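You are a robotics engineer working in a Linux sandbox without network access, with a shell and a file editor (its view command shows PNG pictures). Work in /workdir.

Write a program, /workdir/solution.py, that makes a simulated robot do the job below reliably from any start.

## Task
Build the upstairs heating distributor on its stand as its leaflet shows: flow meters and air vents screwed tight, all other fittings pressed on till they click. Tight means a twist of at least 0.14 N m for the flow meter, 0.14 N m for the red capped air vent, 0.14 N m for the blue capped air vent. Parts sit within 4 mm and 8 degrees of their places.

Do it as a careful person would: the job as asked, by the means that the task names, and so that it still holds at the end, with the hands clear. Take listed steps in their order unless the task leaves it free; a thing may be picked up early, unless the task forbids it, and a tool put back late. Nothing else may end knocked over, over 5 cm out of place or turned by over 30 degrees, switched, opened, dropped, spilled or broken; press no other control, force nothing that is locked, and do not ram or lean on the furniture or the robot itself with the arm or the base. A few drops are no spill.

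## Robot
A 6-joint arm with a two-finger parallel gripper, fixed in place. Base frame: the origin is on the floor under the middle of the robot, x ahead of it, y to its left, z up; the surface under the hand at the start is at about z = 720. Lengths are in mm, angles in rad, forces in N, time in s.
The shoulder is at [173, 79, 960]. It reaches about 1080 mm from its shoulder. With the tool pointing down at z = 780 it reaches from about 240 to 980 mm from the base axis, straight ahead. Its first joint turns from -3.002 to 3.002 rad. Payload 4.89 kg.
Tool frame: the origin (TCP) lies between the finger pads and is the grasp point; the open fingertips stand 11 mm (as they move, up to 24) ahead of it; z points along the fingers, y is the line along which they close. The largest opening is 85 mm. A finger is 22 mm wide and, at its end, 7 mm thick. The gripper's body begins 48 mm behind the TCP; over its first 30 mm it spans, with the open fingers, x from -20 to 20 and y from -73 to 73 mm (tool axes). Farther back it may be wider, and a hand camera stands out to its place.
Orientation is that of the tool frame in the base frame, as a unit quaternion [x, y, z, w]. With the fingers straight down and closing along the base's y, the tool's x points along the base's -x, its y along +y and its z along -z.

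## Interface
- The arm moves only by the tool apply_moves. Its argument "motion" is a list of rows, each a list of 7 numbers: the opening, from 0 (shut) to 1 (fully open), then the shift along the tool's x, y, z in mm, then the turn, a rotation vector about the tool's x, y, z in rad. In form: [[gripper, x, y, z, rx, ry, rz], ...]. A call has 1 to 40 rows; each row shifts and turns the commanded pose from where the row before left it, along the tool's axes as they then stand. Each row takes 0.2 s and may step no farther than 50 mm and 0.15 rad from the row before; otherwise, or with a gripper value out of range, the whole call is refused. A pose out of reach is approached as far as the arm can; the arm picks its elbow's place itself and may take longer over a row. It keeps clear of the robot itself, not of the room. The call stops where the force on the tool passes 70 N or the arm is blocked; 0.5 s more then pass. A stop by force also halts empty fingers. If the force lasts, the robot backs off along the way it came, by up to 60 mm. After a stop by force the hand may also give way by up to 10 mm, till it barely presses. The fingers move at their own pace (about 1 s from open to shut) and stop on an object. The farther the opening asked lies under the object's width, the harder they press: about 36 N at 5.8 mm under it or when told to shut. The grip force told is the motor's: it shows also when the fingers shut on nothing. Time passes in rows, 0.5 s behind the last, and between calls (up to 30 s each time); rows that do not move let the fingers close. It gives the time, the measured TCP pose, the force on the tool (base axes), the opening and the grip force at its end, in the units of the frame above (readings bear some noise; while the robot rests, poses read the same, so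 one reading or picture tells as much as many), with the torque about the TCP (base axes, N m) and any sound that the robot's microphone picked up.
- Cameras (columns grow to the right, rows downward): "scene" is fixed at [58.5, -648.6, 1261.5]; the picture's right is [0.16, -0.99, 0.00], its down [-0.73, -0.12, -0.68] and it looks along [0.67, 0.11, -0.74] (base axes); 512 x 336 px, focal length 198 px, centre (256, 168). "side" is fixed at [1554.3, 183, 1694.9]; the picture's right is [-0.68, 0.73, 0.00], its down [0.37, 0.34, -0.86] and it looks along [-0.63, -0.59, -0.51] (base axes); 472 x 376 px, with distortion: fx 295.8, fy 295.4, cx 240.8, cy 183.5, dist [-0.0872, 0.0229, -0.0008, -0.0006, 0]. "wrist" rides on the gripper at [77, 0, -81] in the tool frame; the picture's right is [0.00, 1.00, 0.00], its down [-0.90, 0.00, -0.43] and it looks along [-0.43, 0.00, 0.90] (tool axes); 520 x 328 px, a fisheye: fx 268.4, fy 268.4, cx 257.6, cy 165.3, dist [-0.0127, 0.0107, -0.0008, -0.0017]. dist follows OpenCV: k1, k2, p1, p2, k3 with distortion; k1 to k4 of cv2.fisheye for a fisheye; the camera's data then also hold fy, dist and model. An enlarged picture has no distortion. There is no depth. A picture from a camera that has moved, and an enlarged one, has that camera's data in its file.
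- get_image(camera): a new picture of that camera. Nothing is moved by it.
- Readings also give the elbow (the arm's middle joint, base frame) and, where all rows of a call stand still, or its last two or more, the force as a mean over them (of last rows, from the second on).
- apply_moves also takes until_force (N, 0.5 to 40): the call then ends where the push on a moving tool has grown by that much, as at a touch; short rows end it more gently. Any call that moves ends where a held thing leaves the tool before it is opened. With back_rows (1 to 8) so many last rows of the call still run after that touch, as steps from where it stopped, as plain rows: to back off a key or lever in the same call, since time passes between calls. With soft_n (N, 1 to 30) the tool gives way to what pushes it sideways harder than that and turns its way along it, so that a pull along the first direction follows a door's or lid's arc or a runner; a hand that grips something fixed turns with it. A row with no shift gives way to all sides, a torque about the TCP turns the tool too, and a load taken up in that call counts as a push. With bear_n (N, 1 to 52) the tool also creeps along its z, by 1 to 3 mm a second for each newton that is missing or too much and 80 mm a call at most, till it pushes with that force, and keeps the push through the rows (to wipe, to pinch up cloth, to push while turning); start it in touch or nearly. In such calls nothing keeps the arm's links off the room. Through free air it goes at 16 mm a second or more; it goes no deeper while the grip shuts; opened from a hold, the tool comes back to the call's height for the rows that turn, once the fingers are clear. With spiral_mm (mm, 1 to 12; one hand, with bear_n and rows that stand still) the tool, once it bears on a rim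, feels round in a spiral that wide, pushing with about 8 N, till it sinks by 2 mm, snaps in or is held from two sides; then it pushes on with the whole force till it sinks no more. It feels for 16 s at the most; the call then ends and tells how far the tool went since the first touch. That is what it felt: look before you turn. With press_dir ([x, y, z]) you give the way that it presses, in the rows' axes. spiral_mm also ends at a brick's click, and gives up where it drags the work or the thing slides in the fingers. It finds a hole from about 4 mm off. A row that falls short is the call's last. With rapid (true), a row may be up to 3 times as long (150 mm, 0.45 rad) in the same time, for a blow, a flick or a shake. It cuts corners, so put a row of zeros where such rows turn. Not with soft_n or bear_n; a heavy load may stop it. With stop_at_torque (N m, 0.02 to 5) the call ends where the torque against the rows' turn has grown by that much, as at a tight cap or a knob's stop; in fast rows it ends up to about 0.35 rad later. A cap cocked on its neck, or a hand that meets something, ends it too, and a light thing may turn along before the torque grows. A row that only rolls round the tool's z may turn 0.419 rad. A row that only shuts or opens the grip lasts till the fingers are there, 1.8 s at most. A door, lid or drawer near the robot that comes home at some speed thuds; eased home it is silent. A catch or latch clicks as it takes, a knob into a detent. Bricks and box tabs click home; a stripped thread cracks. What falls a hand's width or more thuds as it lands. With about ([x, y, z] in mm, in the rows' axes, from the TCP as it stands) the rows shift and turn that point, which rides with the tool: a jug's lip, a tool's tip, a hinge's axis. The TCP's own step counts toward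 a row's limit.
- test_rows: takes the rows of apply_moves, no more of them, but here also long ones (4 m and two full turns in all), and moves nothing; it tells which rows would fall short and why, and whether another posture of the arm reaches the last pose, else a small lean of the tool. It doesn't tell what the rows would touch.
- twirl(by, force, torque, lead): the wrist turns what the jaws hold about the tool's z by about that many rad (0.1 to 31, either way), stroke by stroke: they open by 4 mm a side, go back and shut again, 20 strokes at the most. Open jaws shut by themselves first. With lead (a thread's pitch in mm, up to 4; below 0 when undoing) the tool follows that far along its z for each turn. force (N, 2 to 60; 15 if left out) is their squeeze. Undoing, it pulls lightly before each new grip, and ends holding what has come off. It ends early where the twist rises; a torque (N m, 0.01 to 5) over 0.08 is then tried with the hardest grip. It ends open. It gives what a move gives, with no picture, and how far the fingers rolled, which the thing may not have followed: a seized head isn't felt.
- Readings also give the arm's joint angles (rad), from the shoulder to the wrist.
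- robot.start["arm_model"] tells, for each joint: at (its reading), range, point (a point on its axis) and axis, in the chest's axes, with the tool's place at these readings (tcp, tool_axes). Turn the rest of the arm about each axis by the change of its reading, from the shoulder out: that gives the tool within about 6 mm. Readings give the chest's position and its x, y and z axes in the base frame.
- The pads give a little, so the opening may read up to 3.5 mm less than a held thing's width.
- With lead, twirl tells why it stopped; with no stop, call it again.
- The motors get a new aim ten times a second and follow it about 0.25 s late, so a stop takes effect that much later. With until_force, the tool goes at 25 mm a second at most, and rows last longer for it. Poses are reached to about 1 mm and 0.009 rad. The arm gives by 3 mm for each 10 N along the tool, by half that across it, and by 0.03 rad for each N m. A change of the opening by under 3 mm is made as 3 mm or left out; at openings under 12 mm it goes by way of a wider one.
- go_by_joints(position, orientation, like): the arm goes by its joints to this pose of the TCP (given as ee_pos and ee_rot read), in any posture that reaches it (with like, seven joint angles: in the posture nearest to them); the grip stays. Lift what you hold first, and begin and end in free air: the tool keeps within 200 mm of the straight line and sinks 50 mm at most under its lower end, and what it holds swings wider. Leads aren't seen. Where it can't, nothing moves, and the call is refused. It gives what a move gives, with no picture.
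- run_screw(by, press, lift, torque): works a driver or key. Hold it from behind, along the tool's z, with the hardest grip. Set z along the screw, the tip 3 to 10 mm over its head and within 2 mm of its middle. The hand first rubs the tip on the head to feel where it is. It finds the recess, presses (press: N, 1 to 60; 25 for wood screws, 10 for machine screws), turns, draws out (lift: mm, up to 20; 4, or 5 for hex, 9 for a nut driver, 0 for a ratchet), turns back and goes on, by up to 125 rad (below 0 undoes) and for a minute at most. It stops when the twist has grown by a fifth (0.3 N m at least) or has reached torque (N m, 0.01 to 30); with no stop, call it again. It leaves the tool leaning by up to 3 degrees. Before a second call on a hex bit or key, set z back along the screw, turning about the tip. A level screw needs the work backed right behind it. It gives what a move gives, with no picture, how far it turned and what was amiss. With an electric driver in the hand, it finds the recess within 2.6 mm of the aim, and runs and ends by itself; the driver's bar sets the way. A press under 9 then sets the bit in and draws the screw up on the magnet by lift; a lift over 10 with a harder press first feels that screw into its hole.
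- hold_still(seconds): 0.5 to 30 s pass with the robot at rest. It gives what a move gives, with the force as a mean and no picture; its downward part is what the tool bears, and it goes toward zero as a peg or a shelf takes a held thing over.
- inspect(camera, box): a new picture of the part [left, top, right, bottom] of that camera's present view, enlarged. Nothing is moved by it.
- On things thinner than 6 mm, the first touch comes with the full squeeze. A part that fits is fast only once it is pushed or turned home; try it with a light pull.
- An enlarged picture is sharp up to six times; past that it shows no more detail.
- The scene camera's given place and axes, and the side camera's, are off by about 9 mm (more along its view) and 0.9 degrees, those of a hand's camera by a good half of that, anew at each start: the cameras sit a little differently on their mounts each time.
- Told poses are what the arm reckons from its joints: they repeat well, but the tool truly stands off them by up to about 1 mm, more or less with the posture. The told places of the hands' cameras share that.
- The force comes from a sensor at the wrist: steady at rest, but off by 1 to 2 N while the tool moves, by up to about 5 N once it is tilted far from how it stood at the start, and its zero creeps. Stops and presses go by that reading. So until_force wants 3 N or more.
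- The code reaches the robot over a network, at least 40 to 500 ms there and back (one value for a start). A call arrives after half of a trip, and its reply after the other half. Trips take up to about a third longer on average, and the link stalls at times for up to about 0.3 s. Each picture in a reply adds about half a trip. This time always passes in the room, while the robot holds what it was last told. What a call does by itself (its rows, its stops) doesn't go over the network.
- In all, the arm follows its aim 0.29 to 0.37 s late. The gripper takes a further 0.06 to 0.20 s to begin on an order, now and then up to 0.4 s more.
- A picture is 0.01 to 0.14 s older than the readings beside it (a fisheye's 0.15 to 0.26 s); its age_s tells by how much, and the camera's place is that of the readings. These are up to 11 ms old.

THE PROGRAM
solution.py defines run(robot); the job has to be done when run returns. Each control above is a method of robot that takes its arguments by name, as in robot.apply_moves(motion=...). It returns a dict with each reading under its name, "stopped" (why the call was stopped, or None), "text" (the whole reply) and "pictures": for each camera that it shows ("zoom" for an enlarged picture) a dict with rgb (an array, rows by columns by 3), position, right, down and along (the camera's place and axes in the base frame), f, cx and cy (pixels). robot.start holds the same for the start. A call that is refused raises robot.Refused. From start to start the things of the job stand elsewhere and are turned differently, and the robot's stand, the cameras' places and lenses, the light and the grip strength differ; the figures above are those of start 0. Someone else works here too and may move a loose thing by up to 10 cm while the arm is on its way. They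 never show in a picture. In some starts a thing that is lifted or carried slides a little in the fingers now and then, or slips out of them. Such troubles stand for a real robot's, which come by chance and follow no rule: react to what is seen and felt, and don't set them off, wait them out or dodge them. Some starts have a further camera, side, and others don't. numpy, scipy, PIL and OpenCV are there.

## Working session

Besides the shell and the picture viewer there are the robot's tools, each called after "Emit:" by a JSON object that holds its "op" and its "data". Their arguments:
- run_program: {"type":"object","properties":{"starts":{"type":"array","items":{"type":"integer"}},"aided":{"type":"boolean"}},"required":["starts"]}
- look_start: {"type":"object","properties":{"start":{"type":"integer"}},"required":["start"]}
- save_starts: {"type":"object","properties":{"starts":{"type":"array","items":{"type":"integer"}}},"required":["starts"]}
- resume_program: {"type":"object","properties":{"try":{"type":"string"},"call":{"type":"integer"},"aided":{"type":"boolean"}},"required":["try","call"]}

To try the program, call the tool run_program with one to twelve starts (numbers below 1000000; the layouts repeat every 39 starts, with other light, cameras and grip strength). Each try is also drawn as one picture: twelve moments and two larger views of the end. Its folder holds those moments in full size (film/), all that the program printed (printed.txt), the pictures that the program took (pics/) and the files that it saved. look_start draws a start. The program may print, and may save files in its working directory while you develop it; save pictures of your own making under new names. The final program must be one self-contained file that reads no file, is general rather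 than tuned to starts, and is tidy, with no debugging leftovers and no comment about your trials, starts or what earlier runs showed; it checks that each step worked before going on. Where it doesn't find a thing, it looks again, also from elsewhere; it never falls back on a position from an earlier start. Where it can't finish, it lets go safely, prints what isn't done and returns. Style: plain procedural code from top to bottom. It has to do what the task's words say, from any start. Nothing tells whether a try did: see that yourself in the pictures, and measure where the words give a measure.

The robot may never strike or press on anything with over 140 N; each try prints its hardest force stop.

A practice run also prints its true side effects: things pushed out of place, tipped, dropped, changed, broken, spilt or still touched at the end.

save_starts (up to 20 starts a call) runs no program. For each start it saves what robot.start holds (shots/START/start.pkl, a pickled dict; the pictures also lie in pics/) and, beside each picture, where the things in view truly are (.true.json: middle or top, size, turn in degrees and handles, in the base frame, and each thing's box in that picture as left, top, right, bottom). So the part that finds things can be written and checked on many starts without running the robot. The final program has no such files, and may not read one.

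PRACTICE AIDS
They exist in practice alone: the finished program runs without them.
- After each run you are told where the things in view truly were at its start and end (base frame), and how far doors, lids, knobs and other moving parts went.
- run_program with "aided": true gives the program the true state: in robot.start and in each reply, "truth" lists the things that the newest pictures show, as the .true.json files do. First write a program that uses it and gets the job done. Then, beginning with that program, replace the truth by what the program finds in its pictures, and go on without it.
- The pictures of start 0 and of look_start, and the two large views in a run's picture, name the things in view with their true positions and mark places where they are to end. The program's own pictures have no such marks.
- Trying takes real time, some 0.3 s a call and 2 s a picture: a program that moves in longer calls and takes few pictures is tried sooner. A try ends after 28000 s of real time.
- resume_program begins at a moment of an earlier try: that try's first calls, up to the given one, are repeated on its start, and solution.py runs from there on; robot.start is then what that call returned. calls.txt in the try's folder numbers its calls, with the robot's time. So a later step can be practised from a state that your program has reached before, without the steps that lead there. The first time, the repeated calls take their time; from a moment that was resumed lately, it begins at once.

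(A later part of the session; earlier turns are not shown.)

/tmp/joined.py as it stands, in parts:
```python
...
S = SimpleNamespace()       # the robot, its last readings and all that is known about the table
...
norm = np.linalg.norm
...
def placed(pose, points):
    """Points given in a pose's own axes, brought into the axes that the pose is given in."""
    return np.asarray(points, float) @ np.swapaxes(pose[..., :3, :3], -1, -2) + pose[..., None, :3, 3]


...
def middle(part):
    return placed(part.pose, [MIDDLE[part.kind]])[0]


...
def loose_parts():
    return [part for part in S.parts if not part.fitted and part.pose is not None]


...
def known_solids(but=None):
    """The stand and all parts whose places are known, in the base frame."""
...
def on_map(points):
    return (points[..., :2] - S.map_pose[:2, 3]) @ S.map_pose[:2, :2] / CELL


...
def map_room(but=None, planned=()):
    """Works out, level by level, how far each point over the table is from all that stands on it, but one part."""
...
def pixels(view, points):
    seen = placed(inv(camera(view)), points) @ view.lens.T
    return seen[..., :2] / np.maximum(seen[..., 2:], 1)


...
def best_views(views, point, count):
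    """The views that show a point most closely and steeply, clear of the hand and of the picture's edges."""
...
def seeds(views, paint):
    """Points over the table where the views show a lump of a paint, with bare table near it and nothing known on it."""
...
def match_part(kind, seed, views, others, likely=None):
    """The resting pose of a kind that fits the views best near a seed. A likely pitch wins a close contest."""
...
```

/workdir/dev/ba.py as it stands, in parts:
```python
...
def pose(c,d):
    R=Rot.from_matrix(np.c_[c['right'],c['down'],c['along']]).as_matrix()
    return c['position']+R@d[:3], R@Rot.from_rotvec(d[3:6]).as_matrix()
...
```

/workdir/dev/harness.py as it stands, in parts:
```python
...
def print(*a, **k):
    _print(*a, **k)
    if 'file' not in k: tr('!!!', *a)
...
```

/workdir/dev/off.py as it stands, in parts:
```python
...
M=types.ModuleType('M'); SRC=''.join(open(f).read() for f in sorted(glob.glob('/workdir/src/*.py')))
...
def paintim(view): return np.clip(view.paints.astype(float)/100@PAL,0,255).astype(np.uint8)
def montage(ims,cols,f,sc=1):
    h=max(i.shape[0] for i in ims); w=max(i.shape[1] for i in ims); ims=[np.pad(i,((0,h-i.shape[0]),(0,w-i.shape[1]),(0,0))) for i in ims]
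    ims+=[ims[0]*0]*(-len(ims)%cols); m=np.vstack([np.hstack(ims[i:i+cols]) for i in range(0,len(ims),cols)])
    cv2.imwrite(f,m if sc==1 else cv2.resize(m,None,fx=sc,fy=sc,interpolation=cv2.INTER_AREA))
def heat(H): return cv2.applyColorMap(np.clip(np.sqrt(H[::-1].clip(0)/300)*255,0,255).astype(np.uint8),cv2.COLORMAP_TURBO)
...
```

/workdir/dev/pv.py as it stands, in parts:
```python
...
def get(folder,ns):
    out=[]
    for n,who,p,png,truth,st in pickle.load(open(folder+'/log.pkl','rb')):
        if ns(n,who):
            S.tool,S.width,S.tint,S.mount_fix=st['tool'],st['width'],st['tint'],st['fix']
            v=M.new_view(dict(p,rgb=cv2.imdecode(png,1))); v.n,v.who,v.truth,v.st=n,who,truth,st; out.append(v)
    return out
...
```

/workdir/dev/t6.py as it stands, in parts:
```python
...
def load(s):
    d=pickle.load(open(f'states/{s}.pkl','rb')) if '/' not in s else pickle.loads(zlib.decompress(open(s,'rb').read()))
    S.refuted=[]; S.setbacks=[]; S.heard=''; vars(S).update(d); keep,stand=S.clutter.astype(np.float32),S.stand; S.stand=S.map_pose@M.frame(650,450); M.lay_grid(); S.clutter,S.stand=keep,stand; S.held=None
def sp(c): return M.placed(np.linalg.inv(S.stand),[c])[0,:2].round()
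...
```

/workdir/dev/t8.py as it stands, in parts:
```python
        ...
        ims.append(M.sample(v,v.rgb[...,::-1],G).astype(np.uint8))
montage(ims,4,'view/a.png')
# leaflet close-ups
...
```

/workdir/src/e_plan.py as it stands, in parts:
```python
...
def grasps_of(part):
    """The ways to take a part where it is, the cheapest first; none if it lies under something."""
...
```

Emit:
{"op": "run_program", "data": {"starts": [17,20,21,23,29,30,35,37], "aided": true}}

```text
start 17: the program ran to its end; ended at 88 s after 43 calls; force stops 0; side effects: none; picture: runs/022_start17/film.png
truly, at the start (base frame, mm): flow bar middle [712.0, -547.0, 750.0], turned 45.0 degrees; return bar middle [757.0, -592.0, 750.0], turned 45.0 degrees; saddle clip middle [404.0, -484.0, 731.0], turned -59.0 degrees; saddle clip middle [460.0, -413.0, 731.0], turned 167.0 degrees; saddle clip middle [498.0, -770.0, 731.0], turned 114.0 degrees; saddle clip middle [392.0, -562.0, 731.0], turned 53.0 degrees; flow meter middle [873.0, -546.0, 733.0], turned 161.0 degrees; flow meter middle [598.0, -315.0, 733.0], turned 32.0 degrees; flow meter middle [812.0, -244.0, 733.0], turned 25.0 degrees; flow meter middle [888.0, -308.0, 733.0], turned -2.0 degrees; red capped air vent middle [907.0, -224.0, 735.0], turned -21.0 degrees; blue capped air vent middle [282.0, -671.0, 735.0], turned 112.0 degrees; valve actuator middle [774.0, -82.0, 740.0], turned 173.0 degrees; valve actuator middle [713.0, -160.0, 740.0], turned 27.0 degrees; valve actuator middle [1014.0, -380.0, 740.0], turned 42.0 degrees; valve actuator middle [1051.0, -292.0, 740.0], turned -68.0 degrees
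truly, at the end (base frame, mm): flow bar middle [712.0, -547.0, 750.0], turned 45.0 degrees; return bar middle [757.0, -592.0, 750.0], turned 45.0 degrees; saddle clip middle [404.0, -484.0, 731.0], turned -59.0 degrees; saddle clip middle [460.0, -413.0, 731.0], turned 167.0 degrees; saddle clip middle [498.0, -770.0, 731.0], turned 114.0 degrees; saddle clip middle [392.0, -562.0, 731.0], turned 53.0 degrees; flow meter middle [873.0, -546.0, 733.0], turned 161.0 degrees; flow meter middle [598.0, -315.0, 733.0], turned 32.0 degrees; flow meter middle [812.0, -244.0, 733.0], turned 25.0 degrees; flow meter middle [888.0, -308.0, 733.0], turned -2.0 degrees; red capped air vent middle [907.0, -224.0, 735.0], turned -21.0 degrees; blue capped air vent middle [282.0, -671.0, 735.0], turned 112.0 degrees; valve actuator middle [774.0, -82.0, 740.0], turned 173.0 degrees; valve actuator middle [713.0, -160.0, 740.0], turned 27.0 degrees; valve actuator middle [1014.0, -380.0, 740.0], turned 42.0 degrees; valve actuator middle [1051.0, -292.0, 740.0], turned -68.0 degrees
filled 0 t 86.7 cpu 33 wall 165

start 20: the program ran to its end; ended at 68 s after 43 calls; force stops 0; side effects: none; picture: runs/022_start20/film.png
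truly, at the start (base frame, mm): flow bar middle [748.0, -512.0, 750.0], turned 45.0 degrees; return bar middle [792.0, -556.0, 750.0], turned 45.0 degrees; saddle clip middle [441.0, -747.0, 731.0], turned -49.0 degrees; saddle clip middle [457.0, -553.0, 731.0], turned 162.0 degrees; saddle clip middle [577.0, -594.0, 731.0], turned 95.0 degrees; saddle clip middle [592.0, -757.0, 731.0], turned -85.0 degrees; flow meter middle [899.0, -283.0, 733.0], turned 100.0 degrees; flow meter middle [743.0, -69.0, 733.0], turned 80.0 degrees; flow meter middle [893.0, -94.0, 733.0], turned -175.0 degrees; flow meter middle [1021.0, -410.0, 733.0], turned -53.0 degrees; red capped air vent middle [1017.0, -294.0, 735.0], turned -146.0 degrees; blue capped air vent middle [504.0, -783.0, 735.0], turned -62.0 degrees; valve actuator middle [771.0, -152.0, 740.0], turned 34.0 degrees; valve actuator middle [815.0, 12.0, 740.0], turned -20.0 degrees; valve actuator middle [1002.0, -104.0, 740.0], turned -81.0 degrees; valve actuator middle [1043.0, -194.0, 740.0], turned -12.0 degrees
truly, at the end (base frame, mm): flow bar middle [748.0, -512.0, 750.0], turned 45.0 degrees; return bar middle [792.0, -556.0, 750.0], turned 45.0 degrees; saddle clip middle [441.0, -747.0, 731.0], turned -49.0 degrees; saddle clip middle [457.0, -553.0, 731.0], turned 162.0 degrees; saddle clip middle [577.0, -594.0, 731.0], turned 95.0 degrees; saddle clip middle [592.0, -757.0, 731.0], turned -85.0 degrees; flow meter middle [899.0, -283.0, 733.0], turned 100.0 degrees; flow meter middle [743.0, -69.0, 733.0], turned 80.0 degrees; flow meter middle [893.0, -94.0, 733.0], turned -175.0 degrees; flow meter middle [1021.0, -410.0, 733.0], turned -53.0 degrees; red capped air vent middle [1017.0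, -294.0, 735.0], turned -146.0 degrees; blue capped air vent middle [504.0, -783.0, 735.0], turned -62.0 degrees; valve actuator middle [771.0, -152.0, 740.0], turned 34.0 degrees; valve actuator middle [815.0, 12.0, 740.0], turned -20.0 degrees; valve actuator middle [1002.0, -104.0, 740.0], turned -81.0 degrees; valve actuator middle [1043.0, -194.0, 740.0], turned -12.0 degrees
filled 0 t 67.3 cpu 30 wall 153

start 21: the program ran to its end; ended at 70 s after 43 calls; force stops 0; side effects: none; picture: runs/022_start21/film.png
truly, at the start (base frame, mm): flow bar middle [747.0, -370.0, 750.0], turned 45.0 degrees; return bar middle [792.0, -415.0, 750.0], turned 45.0 degrees; saddle clip middle [531.0, -703.0, 731.0], turned -160.0 degrees; saddle clip middle [390.0, -553.0, 731.0], turned -137.0 degrees; saddle clip middle [435.0, -469.0, 731.0], turned 0.0 degrees; saddle clip middle [733.0, -556.0, 731.0], turned 131.0 degrees; flow meter middle [714.0, 132.0, 733.0], turned 156.0 degrees; flow meter middle [1057.0, -145.0, 733.0], turned -63.0 degrees; flow meter middle [954.0, -182.0, 733.0], turned 117.0 degrees; flow meter middle [859.0, 53.0, 733.0], turned -46.0 degrees; red capped air vent middle [839.0, -61.0, 735.0], turned 127.0 degrees; blue capped air vent middle [278.0, -273.0, 735.0], turned -77.0 degrees; valve actuator middle [959.0, -71.0, 740.0], turned -163.0 degrees; valve actuator middle [779.0, -2.0, 740.0], turned -94.0 degrees; valve actuator middle [949.0, 85.0, 740.0], turned -64.0 degrees; valve actuator middle [1029.0, -42.0, 740.0], turned -41.0 degrees
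truly, at the end (base frame, mm): flow bar middle [747.0, -370.0, 750.0], turned 45.0 degrees; return bar middle [792.0, -415.0, 750.0], turned 45.0 degrees; saddle clip middle [531.0, -703.0, 731.0], turned -160.0 degrees; saddle clip middle [390.0, -553.0, 731.0], turned -137.0 degrees; saddle clip middle [435.0, -469.0, 731.0], turned 0.0 degrees; saddle clip middle [733.0, -556.0, 731.0], turned 131.0 degrees; flow meter middle [714.0, 132.0, 733.0], turned 156.0 degrees; flow meter middle [1057.0, -145.0, 733.0], turned -63.0 degrees; flow meter middle [954.0, -182.0, 733.0], turned 117.0 degrees; flow meter middle [859.0, 53.0, 733.0], turned -46.0 degrees; red capped air vent middle [839.0, -61.0, 735.0], turned 127.0 degrees; blue capped air vent middle [278.0, -273.0, 735.0], turned -77.0 degrees; valve actuator middle [959.0, -71.0, 740.0], turned -163.0 degrees; valve actuator middle [779.0, -2.0, 740.0], turned -94.0 degrees; valve actuator middle [949.0, 85.0, 740.0], turned -64.0 degrees; valve actuator middle [1029.0, -42.0, 740.0], turned -41.0 degrees
filled 0 t 69.0 cpu 31 wall 161

start 23: the program ran to its end; ended at 82 s after 43 calls; force stops 0; side effects: none; picture: runs/022_start23/film.png
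truly, at the start (base frame, mm): flow bar middle [747.0, -441.0, 750.0], turned 45.0 degrees; return bar middle [792.0, -486.0, 750.0], turned 45.0 degrees; saddle clip middle [424.0, -605.0, 731.0], turned -136.0 degrees; saddle clip middle [491.0, -513.0, 731.0], turned 162.0 degrees; saddle clip middle [480.0, -410.0, 731.0], turned -141.0 degrees; saddle clip middle [370.0, -548.0, 731.0], turned 50.0 degrees; flow meter middle [782.0, -105.0, 733.0], turned -126.0 degrees; flow meter middle [655.0, -101.0, 733.0], turned 146.0 degrees; flow meter middle [991.0, -204.0, 733.0], turned 84.0 degrees; flow meter middle [877.0, -180.0, 733.0], turned 29.0 degrees; red capped air vent middle [820.0, 15.0, 735.0], turned -79.0 degrees; blue capped air vent middle [524.0, -647.0, 735.0], turned 58.0 degrees; valve actuator middle [754.0, -42.0, 740.0], turned 74.0 degrees; valve actuator middle [939.0, 64.0, 740.0], turned -156.0 degrees; valve actuator middle [1070.0, -148.0, 740.0], turned 132.0 degrees; valve actuator middle [898.0, -80.0, 740.0], turned -151.0 degrees
truly, at the end (base frame, mm): flow bar middle [747.0, -441.0, 750.0], turned 45.0 degrees; return bar middle [792.0, -486.0, 750.0], turned 45.0 degrees; saddle clip middle [424.0, -605.0, 731.0], turned -136.0 degrees; saddle clip middle [491.0, -513.0, 731.0], turned 162.0 degrees; saddle clip middle [480.0, -410.0, 731.0], turned -141.0 degrees; saddle clip middle [370.0, -548.0, 731.0], turned 50.0 degrees; flow meter middle [782.0, -105.0, 733.0], turned -126.0 degrees; flow meter middle [655.0, -101.0, 733.0], turned 146.0 degrees; flow meter middle [991.0, -204.0, 733.0], turned 84.0 degrees; flow meter middle [877.0, -180.0, 733.0], turned 29.0 degrees; red capped air vent middle [820.0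, 15.0, 735.0], turned -79.0 degrees; blue capped air vent middle [524.0, -647.0, 735.0], turned 58.0 degrees; valve actuator middle [754.0, -42.0, 740.0], turned 74.0 degrees; valve actuator middle [939.0, 64.0, 740.0], turned -156.0 degrees; valve actuator middle [1070.0, -148.0, 740.0], turned 132.0 degrees; valve actuator middle [898.0, -80.0, 740.0], turned -151.0 degrees
filled 0 t 80.8 cpu 32 wall 164

start 29: the program ran to its end; ended at 75 s after 43 calls; force stops 0; side effects: none; picture: runs/022_start29/film.png
truly, at the start (base frame, mm): flow bar middle [677.0, -583.0, 750.0], turned 45.0 degrees; return bar middle [721.0, -627.0, 750.0], turned 45.0 degrees; saddle clip middle [473.0, -671.0, 731.0], turned -159.0 degrees; saddle clip middle [380.0, -720.0, 731.0], turned 164.0 degrees; saddle clip middle [378.0, -642.0, 731.0], turned 157.0 degrees; saddle clip middle [273.0, -622.0, 731.0], turned 105.0 degrees; flow meter middle [803.0, -228.0, 733.0], turned 139.0 degrees; flow meter middle [849.0, -186.0, 733.0], turned 18.0 degrees; flow meter middle [871.0, -379.0, 733.0], turned -2.0 degrees; flow meter middle [963.0, -203.0, 733.0], turned 73.0 degrees; red capped air vent middle [716.0, -73.0, 735.0], turned -109.0 degrees; blue capped air vent middle [484.0, -908.0, 735.0], turned -31.0 degrees; valve actuator middle [853.0, -72.0, 740.0], turned -86.0 degrees; valve actuator middle [656.0, -239.0, 740.0], turned 60.0 degrees; valve actuator middle [975.0, -304.0, 740.0], turned -133.0 degrees; valve actuator middle [823.0, -322.0, 740.0], turned -56.0 degrees
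truly, at the end (base frame, mm): flow bar middle [677.0, -583.0, 750.0], turned 45.0 degrees; return bar middle [721.0, -627.0, 750.0], turned 45.0 degrees; saddle clip middle [473.0, -671.0, 731.0], turned -159.0 degrees; saddle clip middle [380.0, -720.0, 731.0], turned 164.0 degrees; saddle clip middle [378.0, -642.0, 731.0], turned 157.0 degrees; saddle clip middle [273.0, -622.0, 731.0], turned 105.0 degrees; flow meter middle [803.0, -228.0, 733.0], turned 139.0 degrees; flow meter middle [849.0, -186.0, 733.0], turned 18.0 degrees; flow meter middle [871.0, -379.0, 733.0], turned -2.0 degrees; flow meter middle [963.0, -203.0, 733.0], turned 73.0 degrees; red capped air vent middle [716.0, -73.0, 735.0], turned -109.0 degrees; blue capped air vent middle [484.0, -908.0, 735.0], turned -31.0 degrees; valve actuator middle [853.0, -72.0, 740.0], turned -86.0 degrees; valve actuator middle [656.0, -239.0, 740.0], turned 60.0 degrees; valve actuator middle [975.0, -304.0, 740.0], turned -133.0 degrees; valve actuator middle [823.0, -322.0, 740.0], turned -56.0 degrees
filled 0 t 74.3 cpu 33 wall 165

start 30: the program ran to its end; ended at 75 s after 43 calls; force stops 0; side effects: none; picture: runs/022_start30/film.png
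truly, at the start (base frame, mm): flow bar middle [748.0, -512.0, 750.0], turned 45.0 degrees; return bar middle [792.0, -556.0, 750.0], turned 45.0 degrees; saddle clip middle [541.0, -678.0, 731.0], turned 92.0 degrees; saddle clip middle [448.0, -777.0, 731.0], turned 84.0 degrees; saddle clip middle [299.0, -561.0, 731.0], turned 47.0 degrees; saddle clip middle [443.0, -652.0, 731.0], turned -162.0 degrees; flow meter middle [1001.0, -287.0, 733.0], turned -174.0 degrees; flow meter middle [720.0, -111.0, 733.0], turned 53.0 degrees; flow meter middle [782.0, -200.0, 733.0], turned 83.0 degrees; flow meter middle [864.0, -258.0, 733.0], turned -10.0 degrees; red capped air vent middle [881.0, -88.0, 735.0], turned -102.0 degrees; blue capped air vent middle [358.0, -620.0, 735.0], turned -155.0 degrees; valve actuator middle [958.0, -183.0, 740.0], turned -131.0 degrees; valve actuator middle [1000.0, -96.0, 740.0], turned -124.0 degrees; valve actuator middle [993.0, -397.0, 740.0], turned -139.0 degrees; valve actuator middle [943.0, -2.0, 740.0], turned 19.0 degrees
truly, at the end (base frame, mm): flow bar middle [748.0, -512.0, 750.0], turned 45.0 degrees; return bar middle [792.0, -556.0, 750.0], turned 45.0 degrees; saddle clip middle [541.0, -678.0, 731.0], turned 92.0 degrees; saddle clip middle [448.0, -777.0, 731.0], turned 84.0 degrees; saddle clip middle [299.0, -561.0, 731.0], turned 47.0 degrees; saddle clip middle [443.0, -652.0, 731.0], turned -162.0 degrees; flow meter middle [1001.0, -287.0, 733.0], turned -174.0 degrees; flow meter middle [720.0, -111.0, 733.0], turned 53.0 degrees; flow meter middle [782.0, -200.0, 733.0], turned 83.0 degrees; flow meter middle [864.0, -258.0, 733.0], turned -10.0 degrees; red capped air vent middle [881.0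, -88.0, 735.0], turned -102.0 degrees; blue capped air vent middle [358.0, -620.0, 735.0], turned -155.0 degrees; valve actuator middle [958.0, -183.0, 740.0], turned -131.0 degrees; valve actuator middle [1000.0, -96.0, 740.0], turned -124.0 degrees; valve actuator middle [993.0, -397.0, 740.0], turned -139.0 degrees; valve actuator middle [943.0, -2.0, 740.0], turned 19.0 degrees
filled 0 t 73.7 cpu 33 wall 173

start 35: the program ran to its end; ended at 83 s after 43 calls; force stops 0; side effects: none; picture: runs/022_start35/film.png
truly, at the start (base frame, mm): flow bar middle [747.0, -441.0, 750.0], turned 45.0 degrees; return bar middle [792.0, -486.0, 750.0], turned 45.0 degrees; saddle clip middle [574.0, -543.0, 731.0], turned 135.0 degrees; saddle clip middle [418.0, -656.0, 731.0], turned -22.0 degrees; saddle clip middle [592.0, -211.0, 731.0], turned -48.0 degrees; saddle clip middle [531.0, -781.0, 731.0], turned -60.0 degrees; flow meter middle [940.0, -134.0, 733.0], turned 22.0 degrees; flow meter middle [823.0, -148.0, 733.0], turned 47.0 degrees; flow meter middle [841.0, -66.0, 733.0], turned -48.0 degrees; flow meter middle [922.0, -190.0, 733.0], turned 127.0 degrees; red capped air vent middle [916.0, -51.0, 735.0], turned -18.0 degrees; blue capped air vent middle [534.0, -610.0, 735.0], turned -86.0 degrees; valve actuator middle [792.0, -19.0, 740.0], turned -117.0 degrees; valve actuator middle [751.0, -79.0, 740.0], turned -61.0 degrees; valve actuator middle [952.0, 52.0, 740.0], turned -131.0 degrees; valve actuator middle [1022.0, -322.0, 740.0], turned -107.0 degrees
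truly, at the end (base frame, mm): flow bar middle [747.0, -441.0, 750.0], turned 45.0 degrees; return bar middle [792.0, -486.0, 750.0], turned 45.0 degrees; saddle clip middle [574.0, -543.0, 731.0], turned 135.0 degrees; saddle clip middle [418.0, -656.0, 731.0], turned -22.0 degrees; saddle clip middle [592.0, -211.0, 731.0], turned -48.0 degrees; saddle clip middle [531.0, -781.0, 731.0], turned -60.0 degrees; flow meter middle [940.0, -134.0, 733.0], turned 22.0 degrees; flow meter middle [823.0, -148.0, 733.0], turned 47.0 degrees; flow meter middle [841.0, -66.0, 733.0], turned -48.0 degrees; flow meter middle [922.0, -190.0, 733.0], turned 127.0 degrees; red capped air vent middle [916.0, -51.0, 735.0], turned -18.0 degrees; blue capped air vent middle [534.0, -610.0, 735.0], turned -86.0 degrees; valve actuator middle [792.0, -19.0, 740.0], turned -117.0 degrees; valve actuator middle [751.0, -79.0, 740.0], turned -61.0 degrees; valve actuator middle [952.0, 52.0, 740.0], turned -131.0 degrees; valve actuator middle [1022.0, -322.0, 740.0], turned -107.0 degrees
filled 0 t 82.1 cpu 38 wall 170

start 37: the program ran to its end; ended at 78 s after 43 calls; force stops 0; side effects: none; picture: runs/022_start37/film.png
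truly, at the start (base frame, mm): flow bar middle [747.0, -441.0, 750.0], turned 45.0 degrees; return bar middle [792.0, -486.0, 750.0], turned 45.0 degrees; saddle clip middle [346.0, -531.0, 731.0], turned 115.0 degrees; saddle clip middle [492.0, -472.0, 731.0], turned -19.0 degrees; saddle clip middle [470.0, -587.0, 731.0], turned -165.0 degrees; saddle clip middle [404.0, -630.0, 731.0], turned -162.0 degrees; flow meter middle [1006.0, -372.0, 733.0], turned -75.0 degrees; flow meter middle [659.0, -169.0, 733.0], turned 24.0 degrees; flow meter middle [858.0, -149.0, 733.0], turned 33.0 degrees; flow meter middle [965.0, -294.0, 733.0], turned -40.0 degrees; red capped air vent middle [952.0, 74.0, 735.0], turned -66.0 degrees; blue capped air vent middle [491.0, -746.0, 735.0], turned -90.0 degrees; valve actuator middle [1015.0, -121.0, 740.0], turned 114.0 degrees; valve actuator middle [770.0, -57.0, 740.0], turned -7.0 degrees; valve actuator middle [1086.0, -228.0, 740.0], turned 121.0 degrees; valve actuator middle [982.0, -197.0, 740.0], turned -52.0 degrees
truly, at the end (base frame, mm): flow bar middle [747.0, -441.0, 750.0], turned 45.0 degrees; return bar middle [792.0, -486.0, 750.0], turned 45.0 degrees; saddle clip middle [346.0, -531.0, 731.0], turned 115.0 degrees; saddle clip middle [492.0, -472.0, 731.0], turned -19.0 degrees; saddle clip middle [470.0, -587.0, 731.0], turned -165.0 degrees; saddle clip middle [404.0, -630.0, 731.0], turned -162.0 degrees; flow meter middle [1006.0, -372.0, 733.0], turned -75.0 degrees; flow meter middle [659.0, -169.0, 733.0], turned 24.0 degrees; flow meter middle [858.0, -149.0, 733.0], turned 33.0 degrees; flow meter middle [965.0, -294.0, 733.0], turned -40.0 degrees; red capped air vent middle [952.0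, 74.0, 735.0], turned -66.0 degrees; blue capped air vent middle [491.0, -746.0, 735.0], turned -90.0 degrees; valve actuator middle [1015.0, -121.0, 740.0], turned 114.0 degrees; valve actuator middle [770.0, -57.0, 740.0], turned -7.0 degrees; valve actuator middle [1086.0, -228.0, 740.0], turned 121.0 degrees; valve actuator middle [982.0, -197.0, 740.0], turned -52.0 degrees
filled 0 t 76.8 cpu 33 wall 170
```

```bash
cd /workdir; (python dev/t7.py runs/022_start{17,20,21,23} > /tmp/o1.txt &  python dev/t7.py runs/022_start{29,30,35,37} > /tmp/o2.txt; wait); cat /tmp/o1.txt /tmp/o2.txt | sed 's/np.float64//g' | cut -c1-210; cat > /tmp/a.py <<'E'
import sys; sys.path.insert(0,'dev')
from t6 import *
ims=[]
for s in '13 17 20 21 23 29 30 35 37'.split():
    load(s); out=s+' base'+str(sp(M.SHOULDER))
    for p in M.loose_parts():
        r=np.linalg.norm((M.middle(p)-M.SHOULDER)[:2])
        if r>930:
            M.map_room(p); G=M.grasps_of(p); out+=f' | {p.kind} {sp(M.middle(p))} r{r:.0f} c{G[0].cost if G else 99:.0f}'
    print(out); M.map_room(); im=heat(S.heights)
    u=M.on_map(M.SHOULDER); cv2.circle(im,(int(u[0]),im.shape[0]-1-int(u[1])),int(980/2.5),(255,255,255),1); cv2.putText(im,s,(5,20),0,.7,(255,255,255)); ims.append(im[20:340,40:540])
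montage(ims,3,'view/a.png')
E
python /tmp/a.py
```

```text
runs/022_start17 True calib 0.32 stand [-1.49  1.35] -0.16 base [-109.  696.] t 24 16
   median err [1.5  0.62] [('bh', [-217.0, -53.0], 0, (1.94)), ('rh', [-423.0, -210.0], 0, (1.84)), ('bd', [-354.0, 37.0], 1, (1.58)), ('rd', [-287.0, -90.0], 1, (1.67))]
runs/022_start20 True calib 0.40 stand [-0.39  2.39] -0.08 base [-159.  696.] t 21 16
   unused red handle [ 450. -207.] 897 [0.51 0.96]
   median err [1.87 0.3 ] [('bh', [-110.0, 113.0], 0, (1.98)), ('rh', [-391.0, -16.0], 0, (1.91)), ('bd', [-433.0, -242.0], 1, (1.74)), ('rd', [-316.0, -133.0], 1, (1.76))]
runs/022_start21 True calib 0.34 stand [-0.42 -0.11] -0.09 base [-259.  597.] t 23 16
   return bar   at [ -34. -214.] err [-0.1 -0.5  4.6] yaw -0 tilt 0/0 
   median err [0.96 0.57] [('bh', [-267.0, 160.0], 0, (1.83)), ('rh', [-326.0, -194.0], 0, (1.82)), ('bd', [-415.0, -139.0], 1, (1.76)), ('rd', [-208.0, -8.0], 1, (1.82))]
runs/022_start23 True calib 0.31 stand [ 0.18 -0.15] -0.10 base [-209.  647.] t 24 16
   median err [0.95 0.67] [('bh', [-278.0, 64.0], 0, (1.95)), ('rh', [-196.0, -67.0], 0, (1.89)), ('bd', [-419.0, -121.0], 1, (1.7)), ('rd', [-407.0, -192.0], 1, (1.72))]
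runs/022_start29 True calib 0.32 stand [0.8  0.81] 0.06 base [-58. 698.] t 24 16
   meter        at [436. -85.] err [ 0.6 -0.2  0. ] yaw 84 tilt 90/91 (956, array([0.62, 0.87]))
   actuator     at [454.  87.] err [1.4 2.8 0. ] yaw -179 tilt 90/91 (1203, array([0.38, 0.99]))
   MISSING red dial
   median err [1.13 0.54] [('bh', [-162.0, 108.0], 0, (1.95)), ('rh', [-428.0, -87.0], 0, (1.75)), ('bd', [-377.0, 37.0], -1, (1.27))]
runs/022_start30 True calib 0.36 stand [0.07 1.42] -0.12 base [-160.  697.] t 25 16
   median err [0.99 0.87] [('bh', [-365.0, -118.0], 0, (1.95)), ('rh', [-260.0, 33.0], 0, (1.91)), ('bd', [-273.0, 109.0], 1, (1.77)), ('rd', [-227.0, -40.0], 1, (1.82))]
runs/022_start35 True calib 0.27 stand [-0.39  0.35] -0.10 base [-209.  647.] t 29 16
   actuator     at [226. 105.] err [-0.8  1.9  0. ] yaw -178 tilt 90/91 (1699, array([0.56, 0.97]))
   MISSING red dial
   unused actuator [494. 220.] 2030 [0.77 0.7 ]
   unused red handle [ 451. -208.] 908 [0.54 0.94]
   median err [0.78 0.62] [('bh', [-378.0, 138.0], 0, (1.95)), ('rh', [-267.0, 56.0], 0, (1.9)), ('bd', [-243.0, -42.0], -1, (1.17))]
runs/022_start37 True calib 0.31 stand [-1.16  0.48] -0.13 base [-208.  647.] t 23 16
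   return bar   at [ -33. -213.] err [-1.4  0.2  6.2] yaw -0 tilt 0/0 
   median err [1.39 0.67] [('bh', [-299.0, 69.0], 0, (1.91)), ('rh', [-304.0, 201.0], 0, (1.88)), ('bd', [-428.0, -115.0], 1, (1.58)), ('rd', [-282.0, -130.0], 1, (1.67))]
13 base[-209.  647.] | actuator [419. -51.] r938 c3 | actuator [ 397. -203.] r1044 c99 | actuator [ 223. -209.] r958 c4 | actuator [ 305. -200.] r990 c11
17 base[-109.  696.] | meter [  82. -262.] r977 c99 | actuator [ 388. -207.] r1031 c99 | actuator [ 299. -245.] r1026 c99 | red handle [-423. -210.] r959 c2
20 base[-159.  696.] | red vent [ 312. -187.] r1000 c99 | meter [ 232. -270.] r1042 c99 | actuator [434. -42.] r946 c3 | actuator [ 400. -133.] r1000 c4 | blue dial [-433. -242.] r977 c0
21 base[-259.  597.] | meter [ 346. -208.] r1007 c99 | actuator [ 398. -115.] r969 c4
23 base[-209.  647.] | meter [ 306. -155.] r954 c2 | actuator [ 402. -171.] r1021 c99
29 base[-58. 698.] | blue vent [-400. -243.] r1001 c36 | actuator [ 375. -165.] r966 c3
30 base[-160.  697.] | meter [ 306. -170.] r984 c1 | actuator [ 222. -243.] r1014 c99 | actuator [439. -34.] r945 c1
35 base[-209.  647.] | actuator [ 246. -261.] r1015 c99
37 base[-208.  647.] | meter [ 200. -283.] r1015 c99 | meter [ 226. -198.] r950 c3 | actuator [ 383. -113.] r963 c3 | actuator [ 358. -238.] r1050 c99 | actuator [ 306. -142.] r941 c3
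```

View /workdir/view/a.png

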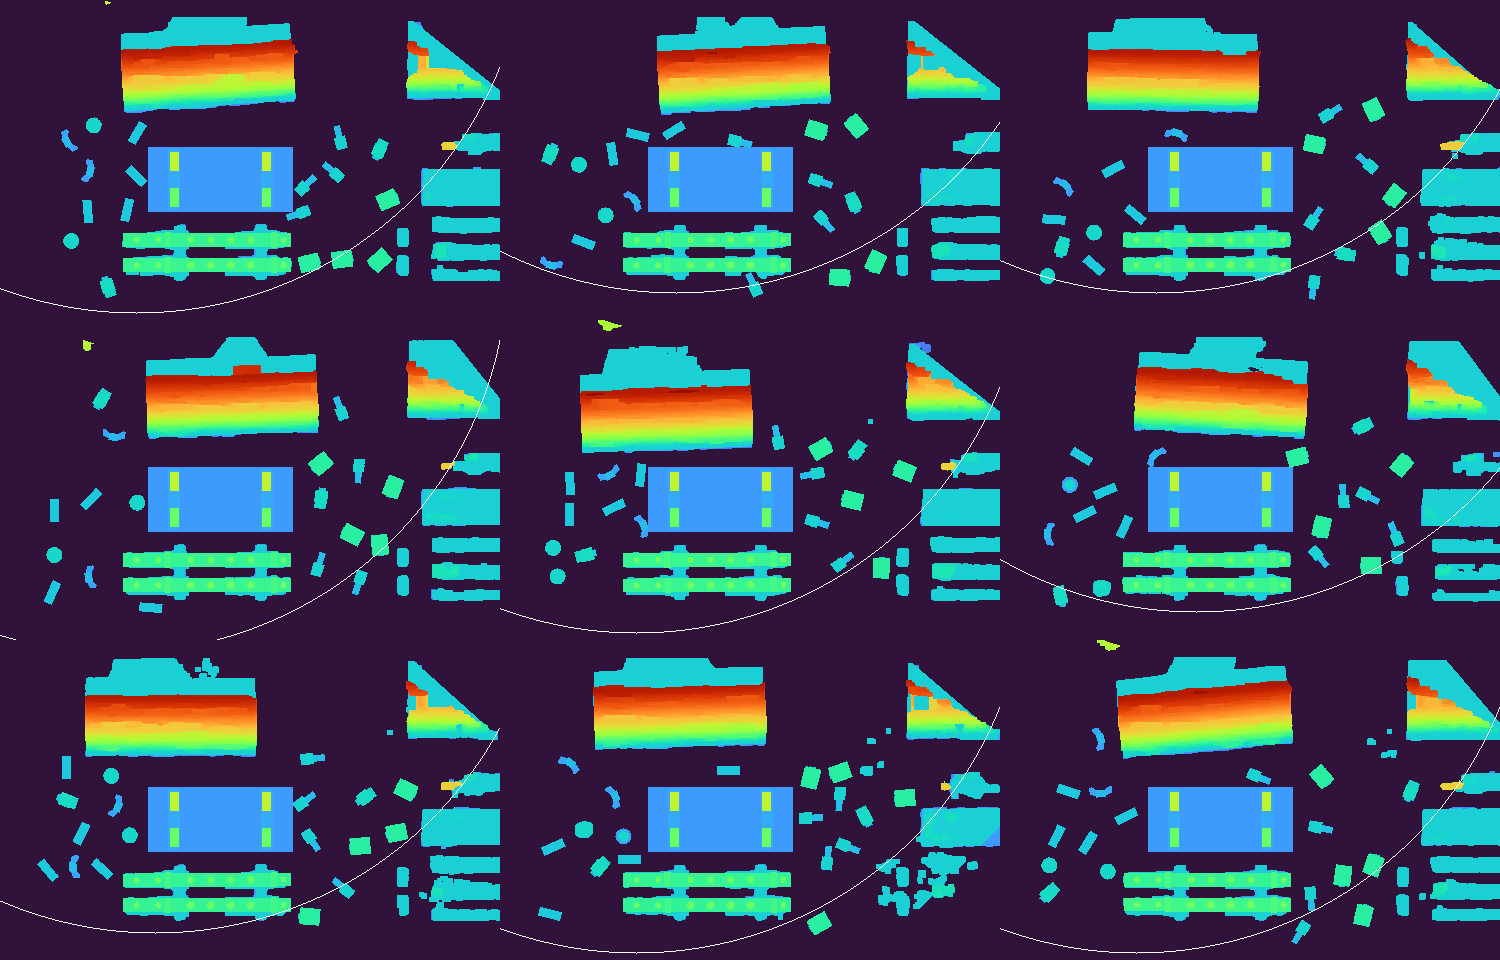

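```bash
cd /workdir; cat > /tmp/a.py <<'E'
import sys; sys.path.insert(0,'dev')
from t6 import *
from pv import get
ims=[]
for s,pts in (('29',[(-310,-237),(-377,37)]),('35',[(-330,-42),(-243,-42),(226,105)])):
    V=get('runs/022_start'+s,lambda n,w:'scan' in w); load(s)
    for q in pts:
        P=M.placed(S.stand,[(*q,15)]); near=M.best_views(V,P[0],3)
        for v in near[:2]:
            u=M.pixels(v,P)[0].astype(int); ims.append(np.hstack([np.pad(i,((50,50),(50,50),(0,0)))[u[1]:u[1]+100,u[0]:u[0]+100] for i in (v.rgb[...,::-1],paintim(v))]))
    for p in S.parts:
        if 'dial' in p.kind: p.pose=None
    for paint in (M.WHITE,M.RED,M.BLUE):
      for seed in M.seeds(V,paint):
        if sp(seed)[0]<-200:
          for k in ('red dial','blue dial'):
            near=M.best_views(V,seed,3); m=M.match_part(k,seed,near,M.known_solids())
            if m.score>300: print(s,paint,k,sp(seed),round(m.score),round(m.trust,2),np.array(m.quality),m.pose[2,2].round(1))
ims=[cv2.resize(i,None,fx=1.6,fy=1.6) for i in ims]
montage(ims,4,'view/a.png')
V=get('runs/019_start9',lambda n,w:n in (45,47,55,57,61,63))
montage([v.rgb[...,::-1] for v in V[:4]],2,'view/b.png',.8)
E
python /tmp/a.py
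```

```text
29 4 red dial [-310. -228.] 638 0.0 [0.19 0.96] 1.0
29 4 blue dial [-310. -228.] 537 0.0 [0.13 0.96] 1.0
29 4 red dial [-282. -218.] 629 0.0 [0.19 0.95] 1.0
29 4 blue dial [-282. -218.] 534 0.0 [0.12 0.96] 1.0
29 4 red dial [-370.   35.] 378 0.0 [-0.33  0.93] -1.0
29 4 blue dial [-370.   35.] 872 2.84 [0.36 0.9 ] -1.0
29 2 red dial [-292. -223.] 632 0.0 [0.19 0.96] 1.0
29 2 blue dial [-292. -223.] 533 0.0 [0.12 0.95] 1.0
29 2 red dial [-375.   20.] 360 0.0 [-0.35  0.94] -1.0
29 2 blue dial [-375.   20.] 860 2.82 [0.35 0.9 ] -1.0
29 2 blue dial [-377.   45.] 750 2.58 [0.26 0.87] -1.0
35 4 red dial [-245.  -50.] 437 0.0 [-0.31  0.86] -1.0
35 4 blue dial [-245.  -50.] 881 2.65 [0.37 0.8 ] -1.0
35 4 red dial [-332.  -18.] 830 0.0 [0.24 0.84] 1.0
35 4 blue dial [-332.  -18.] 636 0.0 [0.1  0.84] 1.0
35 4 red dial [-293.  190.] 1192 0.0 [0.68 0.43] 1.0
35 4 blue dial [-293.  190.] 1192 0.0 [0.68 0.44] 1.0
35 4 red dial [-305.  350.] 1009 0.0 [0.54 0.55] 1.0
35 4 blue dial [-305.  350.] 1009 0.0 [0.54 0.55] 1.0Traceback (most recent call last):
  File "/tmp/a.py", line 17, in <module>
    near=M.best_views(V,seed,3); m=M.match_part(k,seed,near,M.known_solids())
                                   ~~~~~~~~~~~~^^^^^^^^^^^^^^^^^^^^^^^^^^^^^^
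  File "/tmp/joined.py", line 795, in match_part
    (inside, around), value = quality(patches, shape, pose), value / len(views)
                                                             ~~~~~~^~~~~~~~~~~~
ZeroDivisionError: division by zero
```

View /workdir/view/a.png

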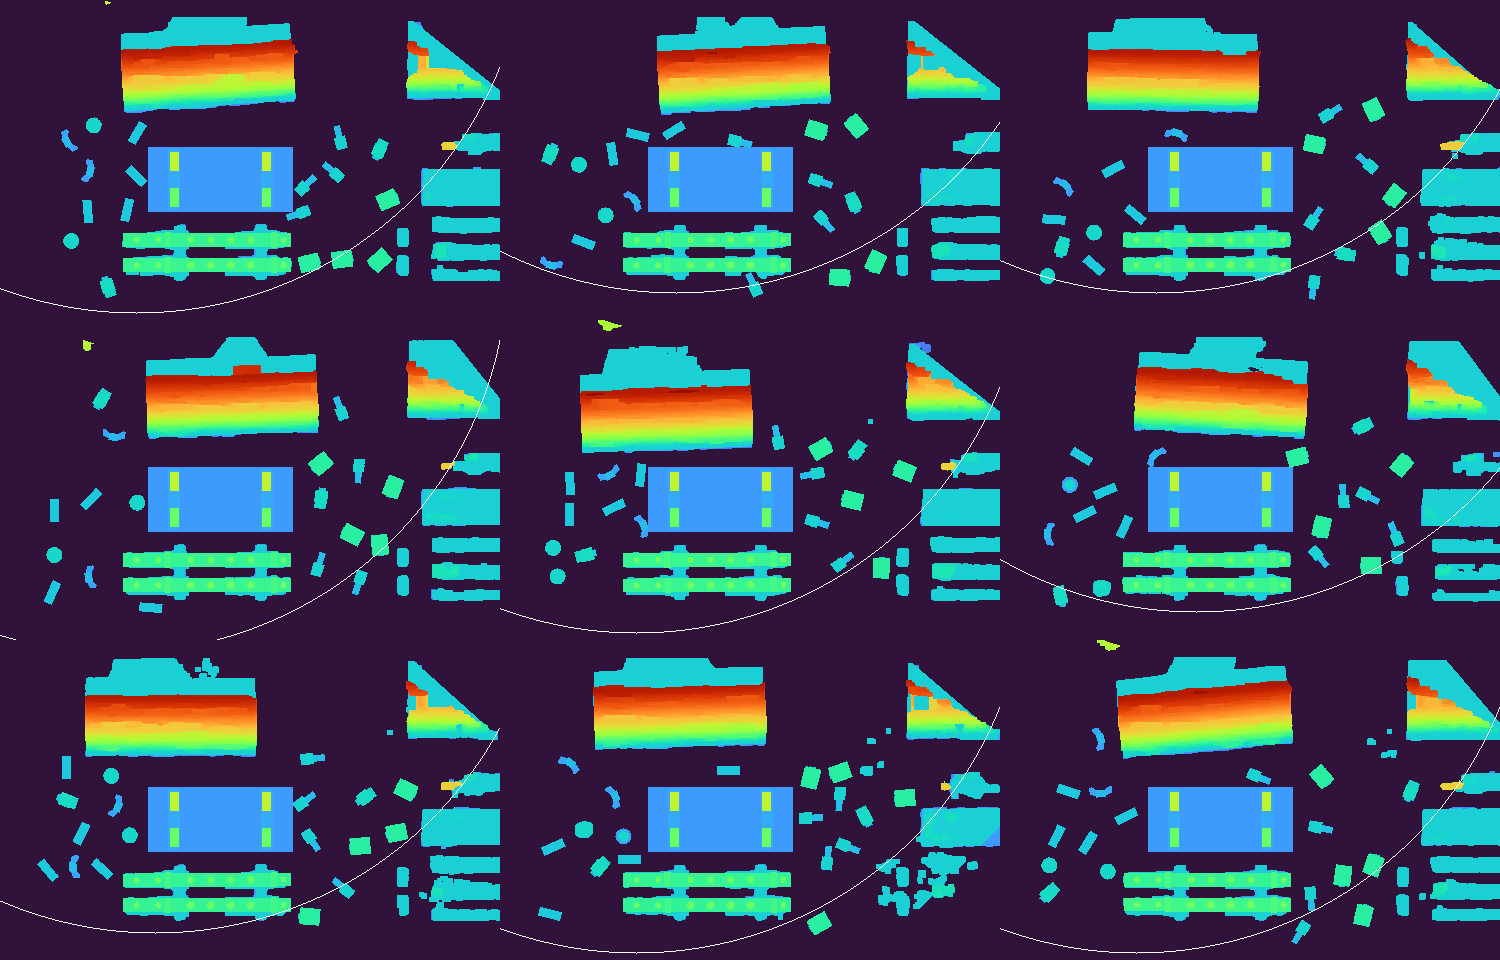

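View /workdir/view/b.png

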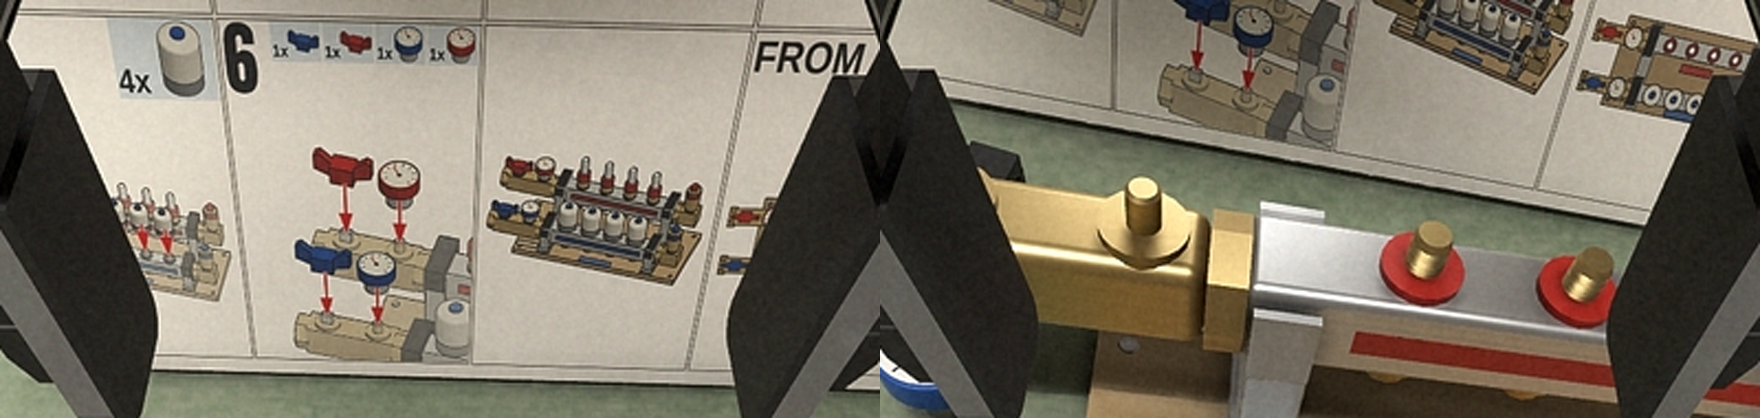

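```bash
cd /workdir; sed -i "s/          for k in ('red dial','blue dial'):/          for k in ():/; s/(-330,-42)/(-332,-28)/; s/(-310,-237)/(-297,-225)/" /tmp/a.py; python /tmp/a.py; python - <<'E'
import cv2,numpy as np
a=cv2.imread('/workdir/view/a.png'); b=cv2.imread('/workdir/view/b.png'); b=cv2.resize(b,(a.shape[1],b.shape[0]*a.shape[1]//b.shape[1])); cv2.imwrite('/workdir/view/a.png',np.vstack([a,b]))
E
```

```text
(no output)
```

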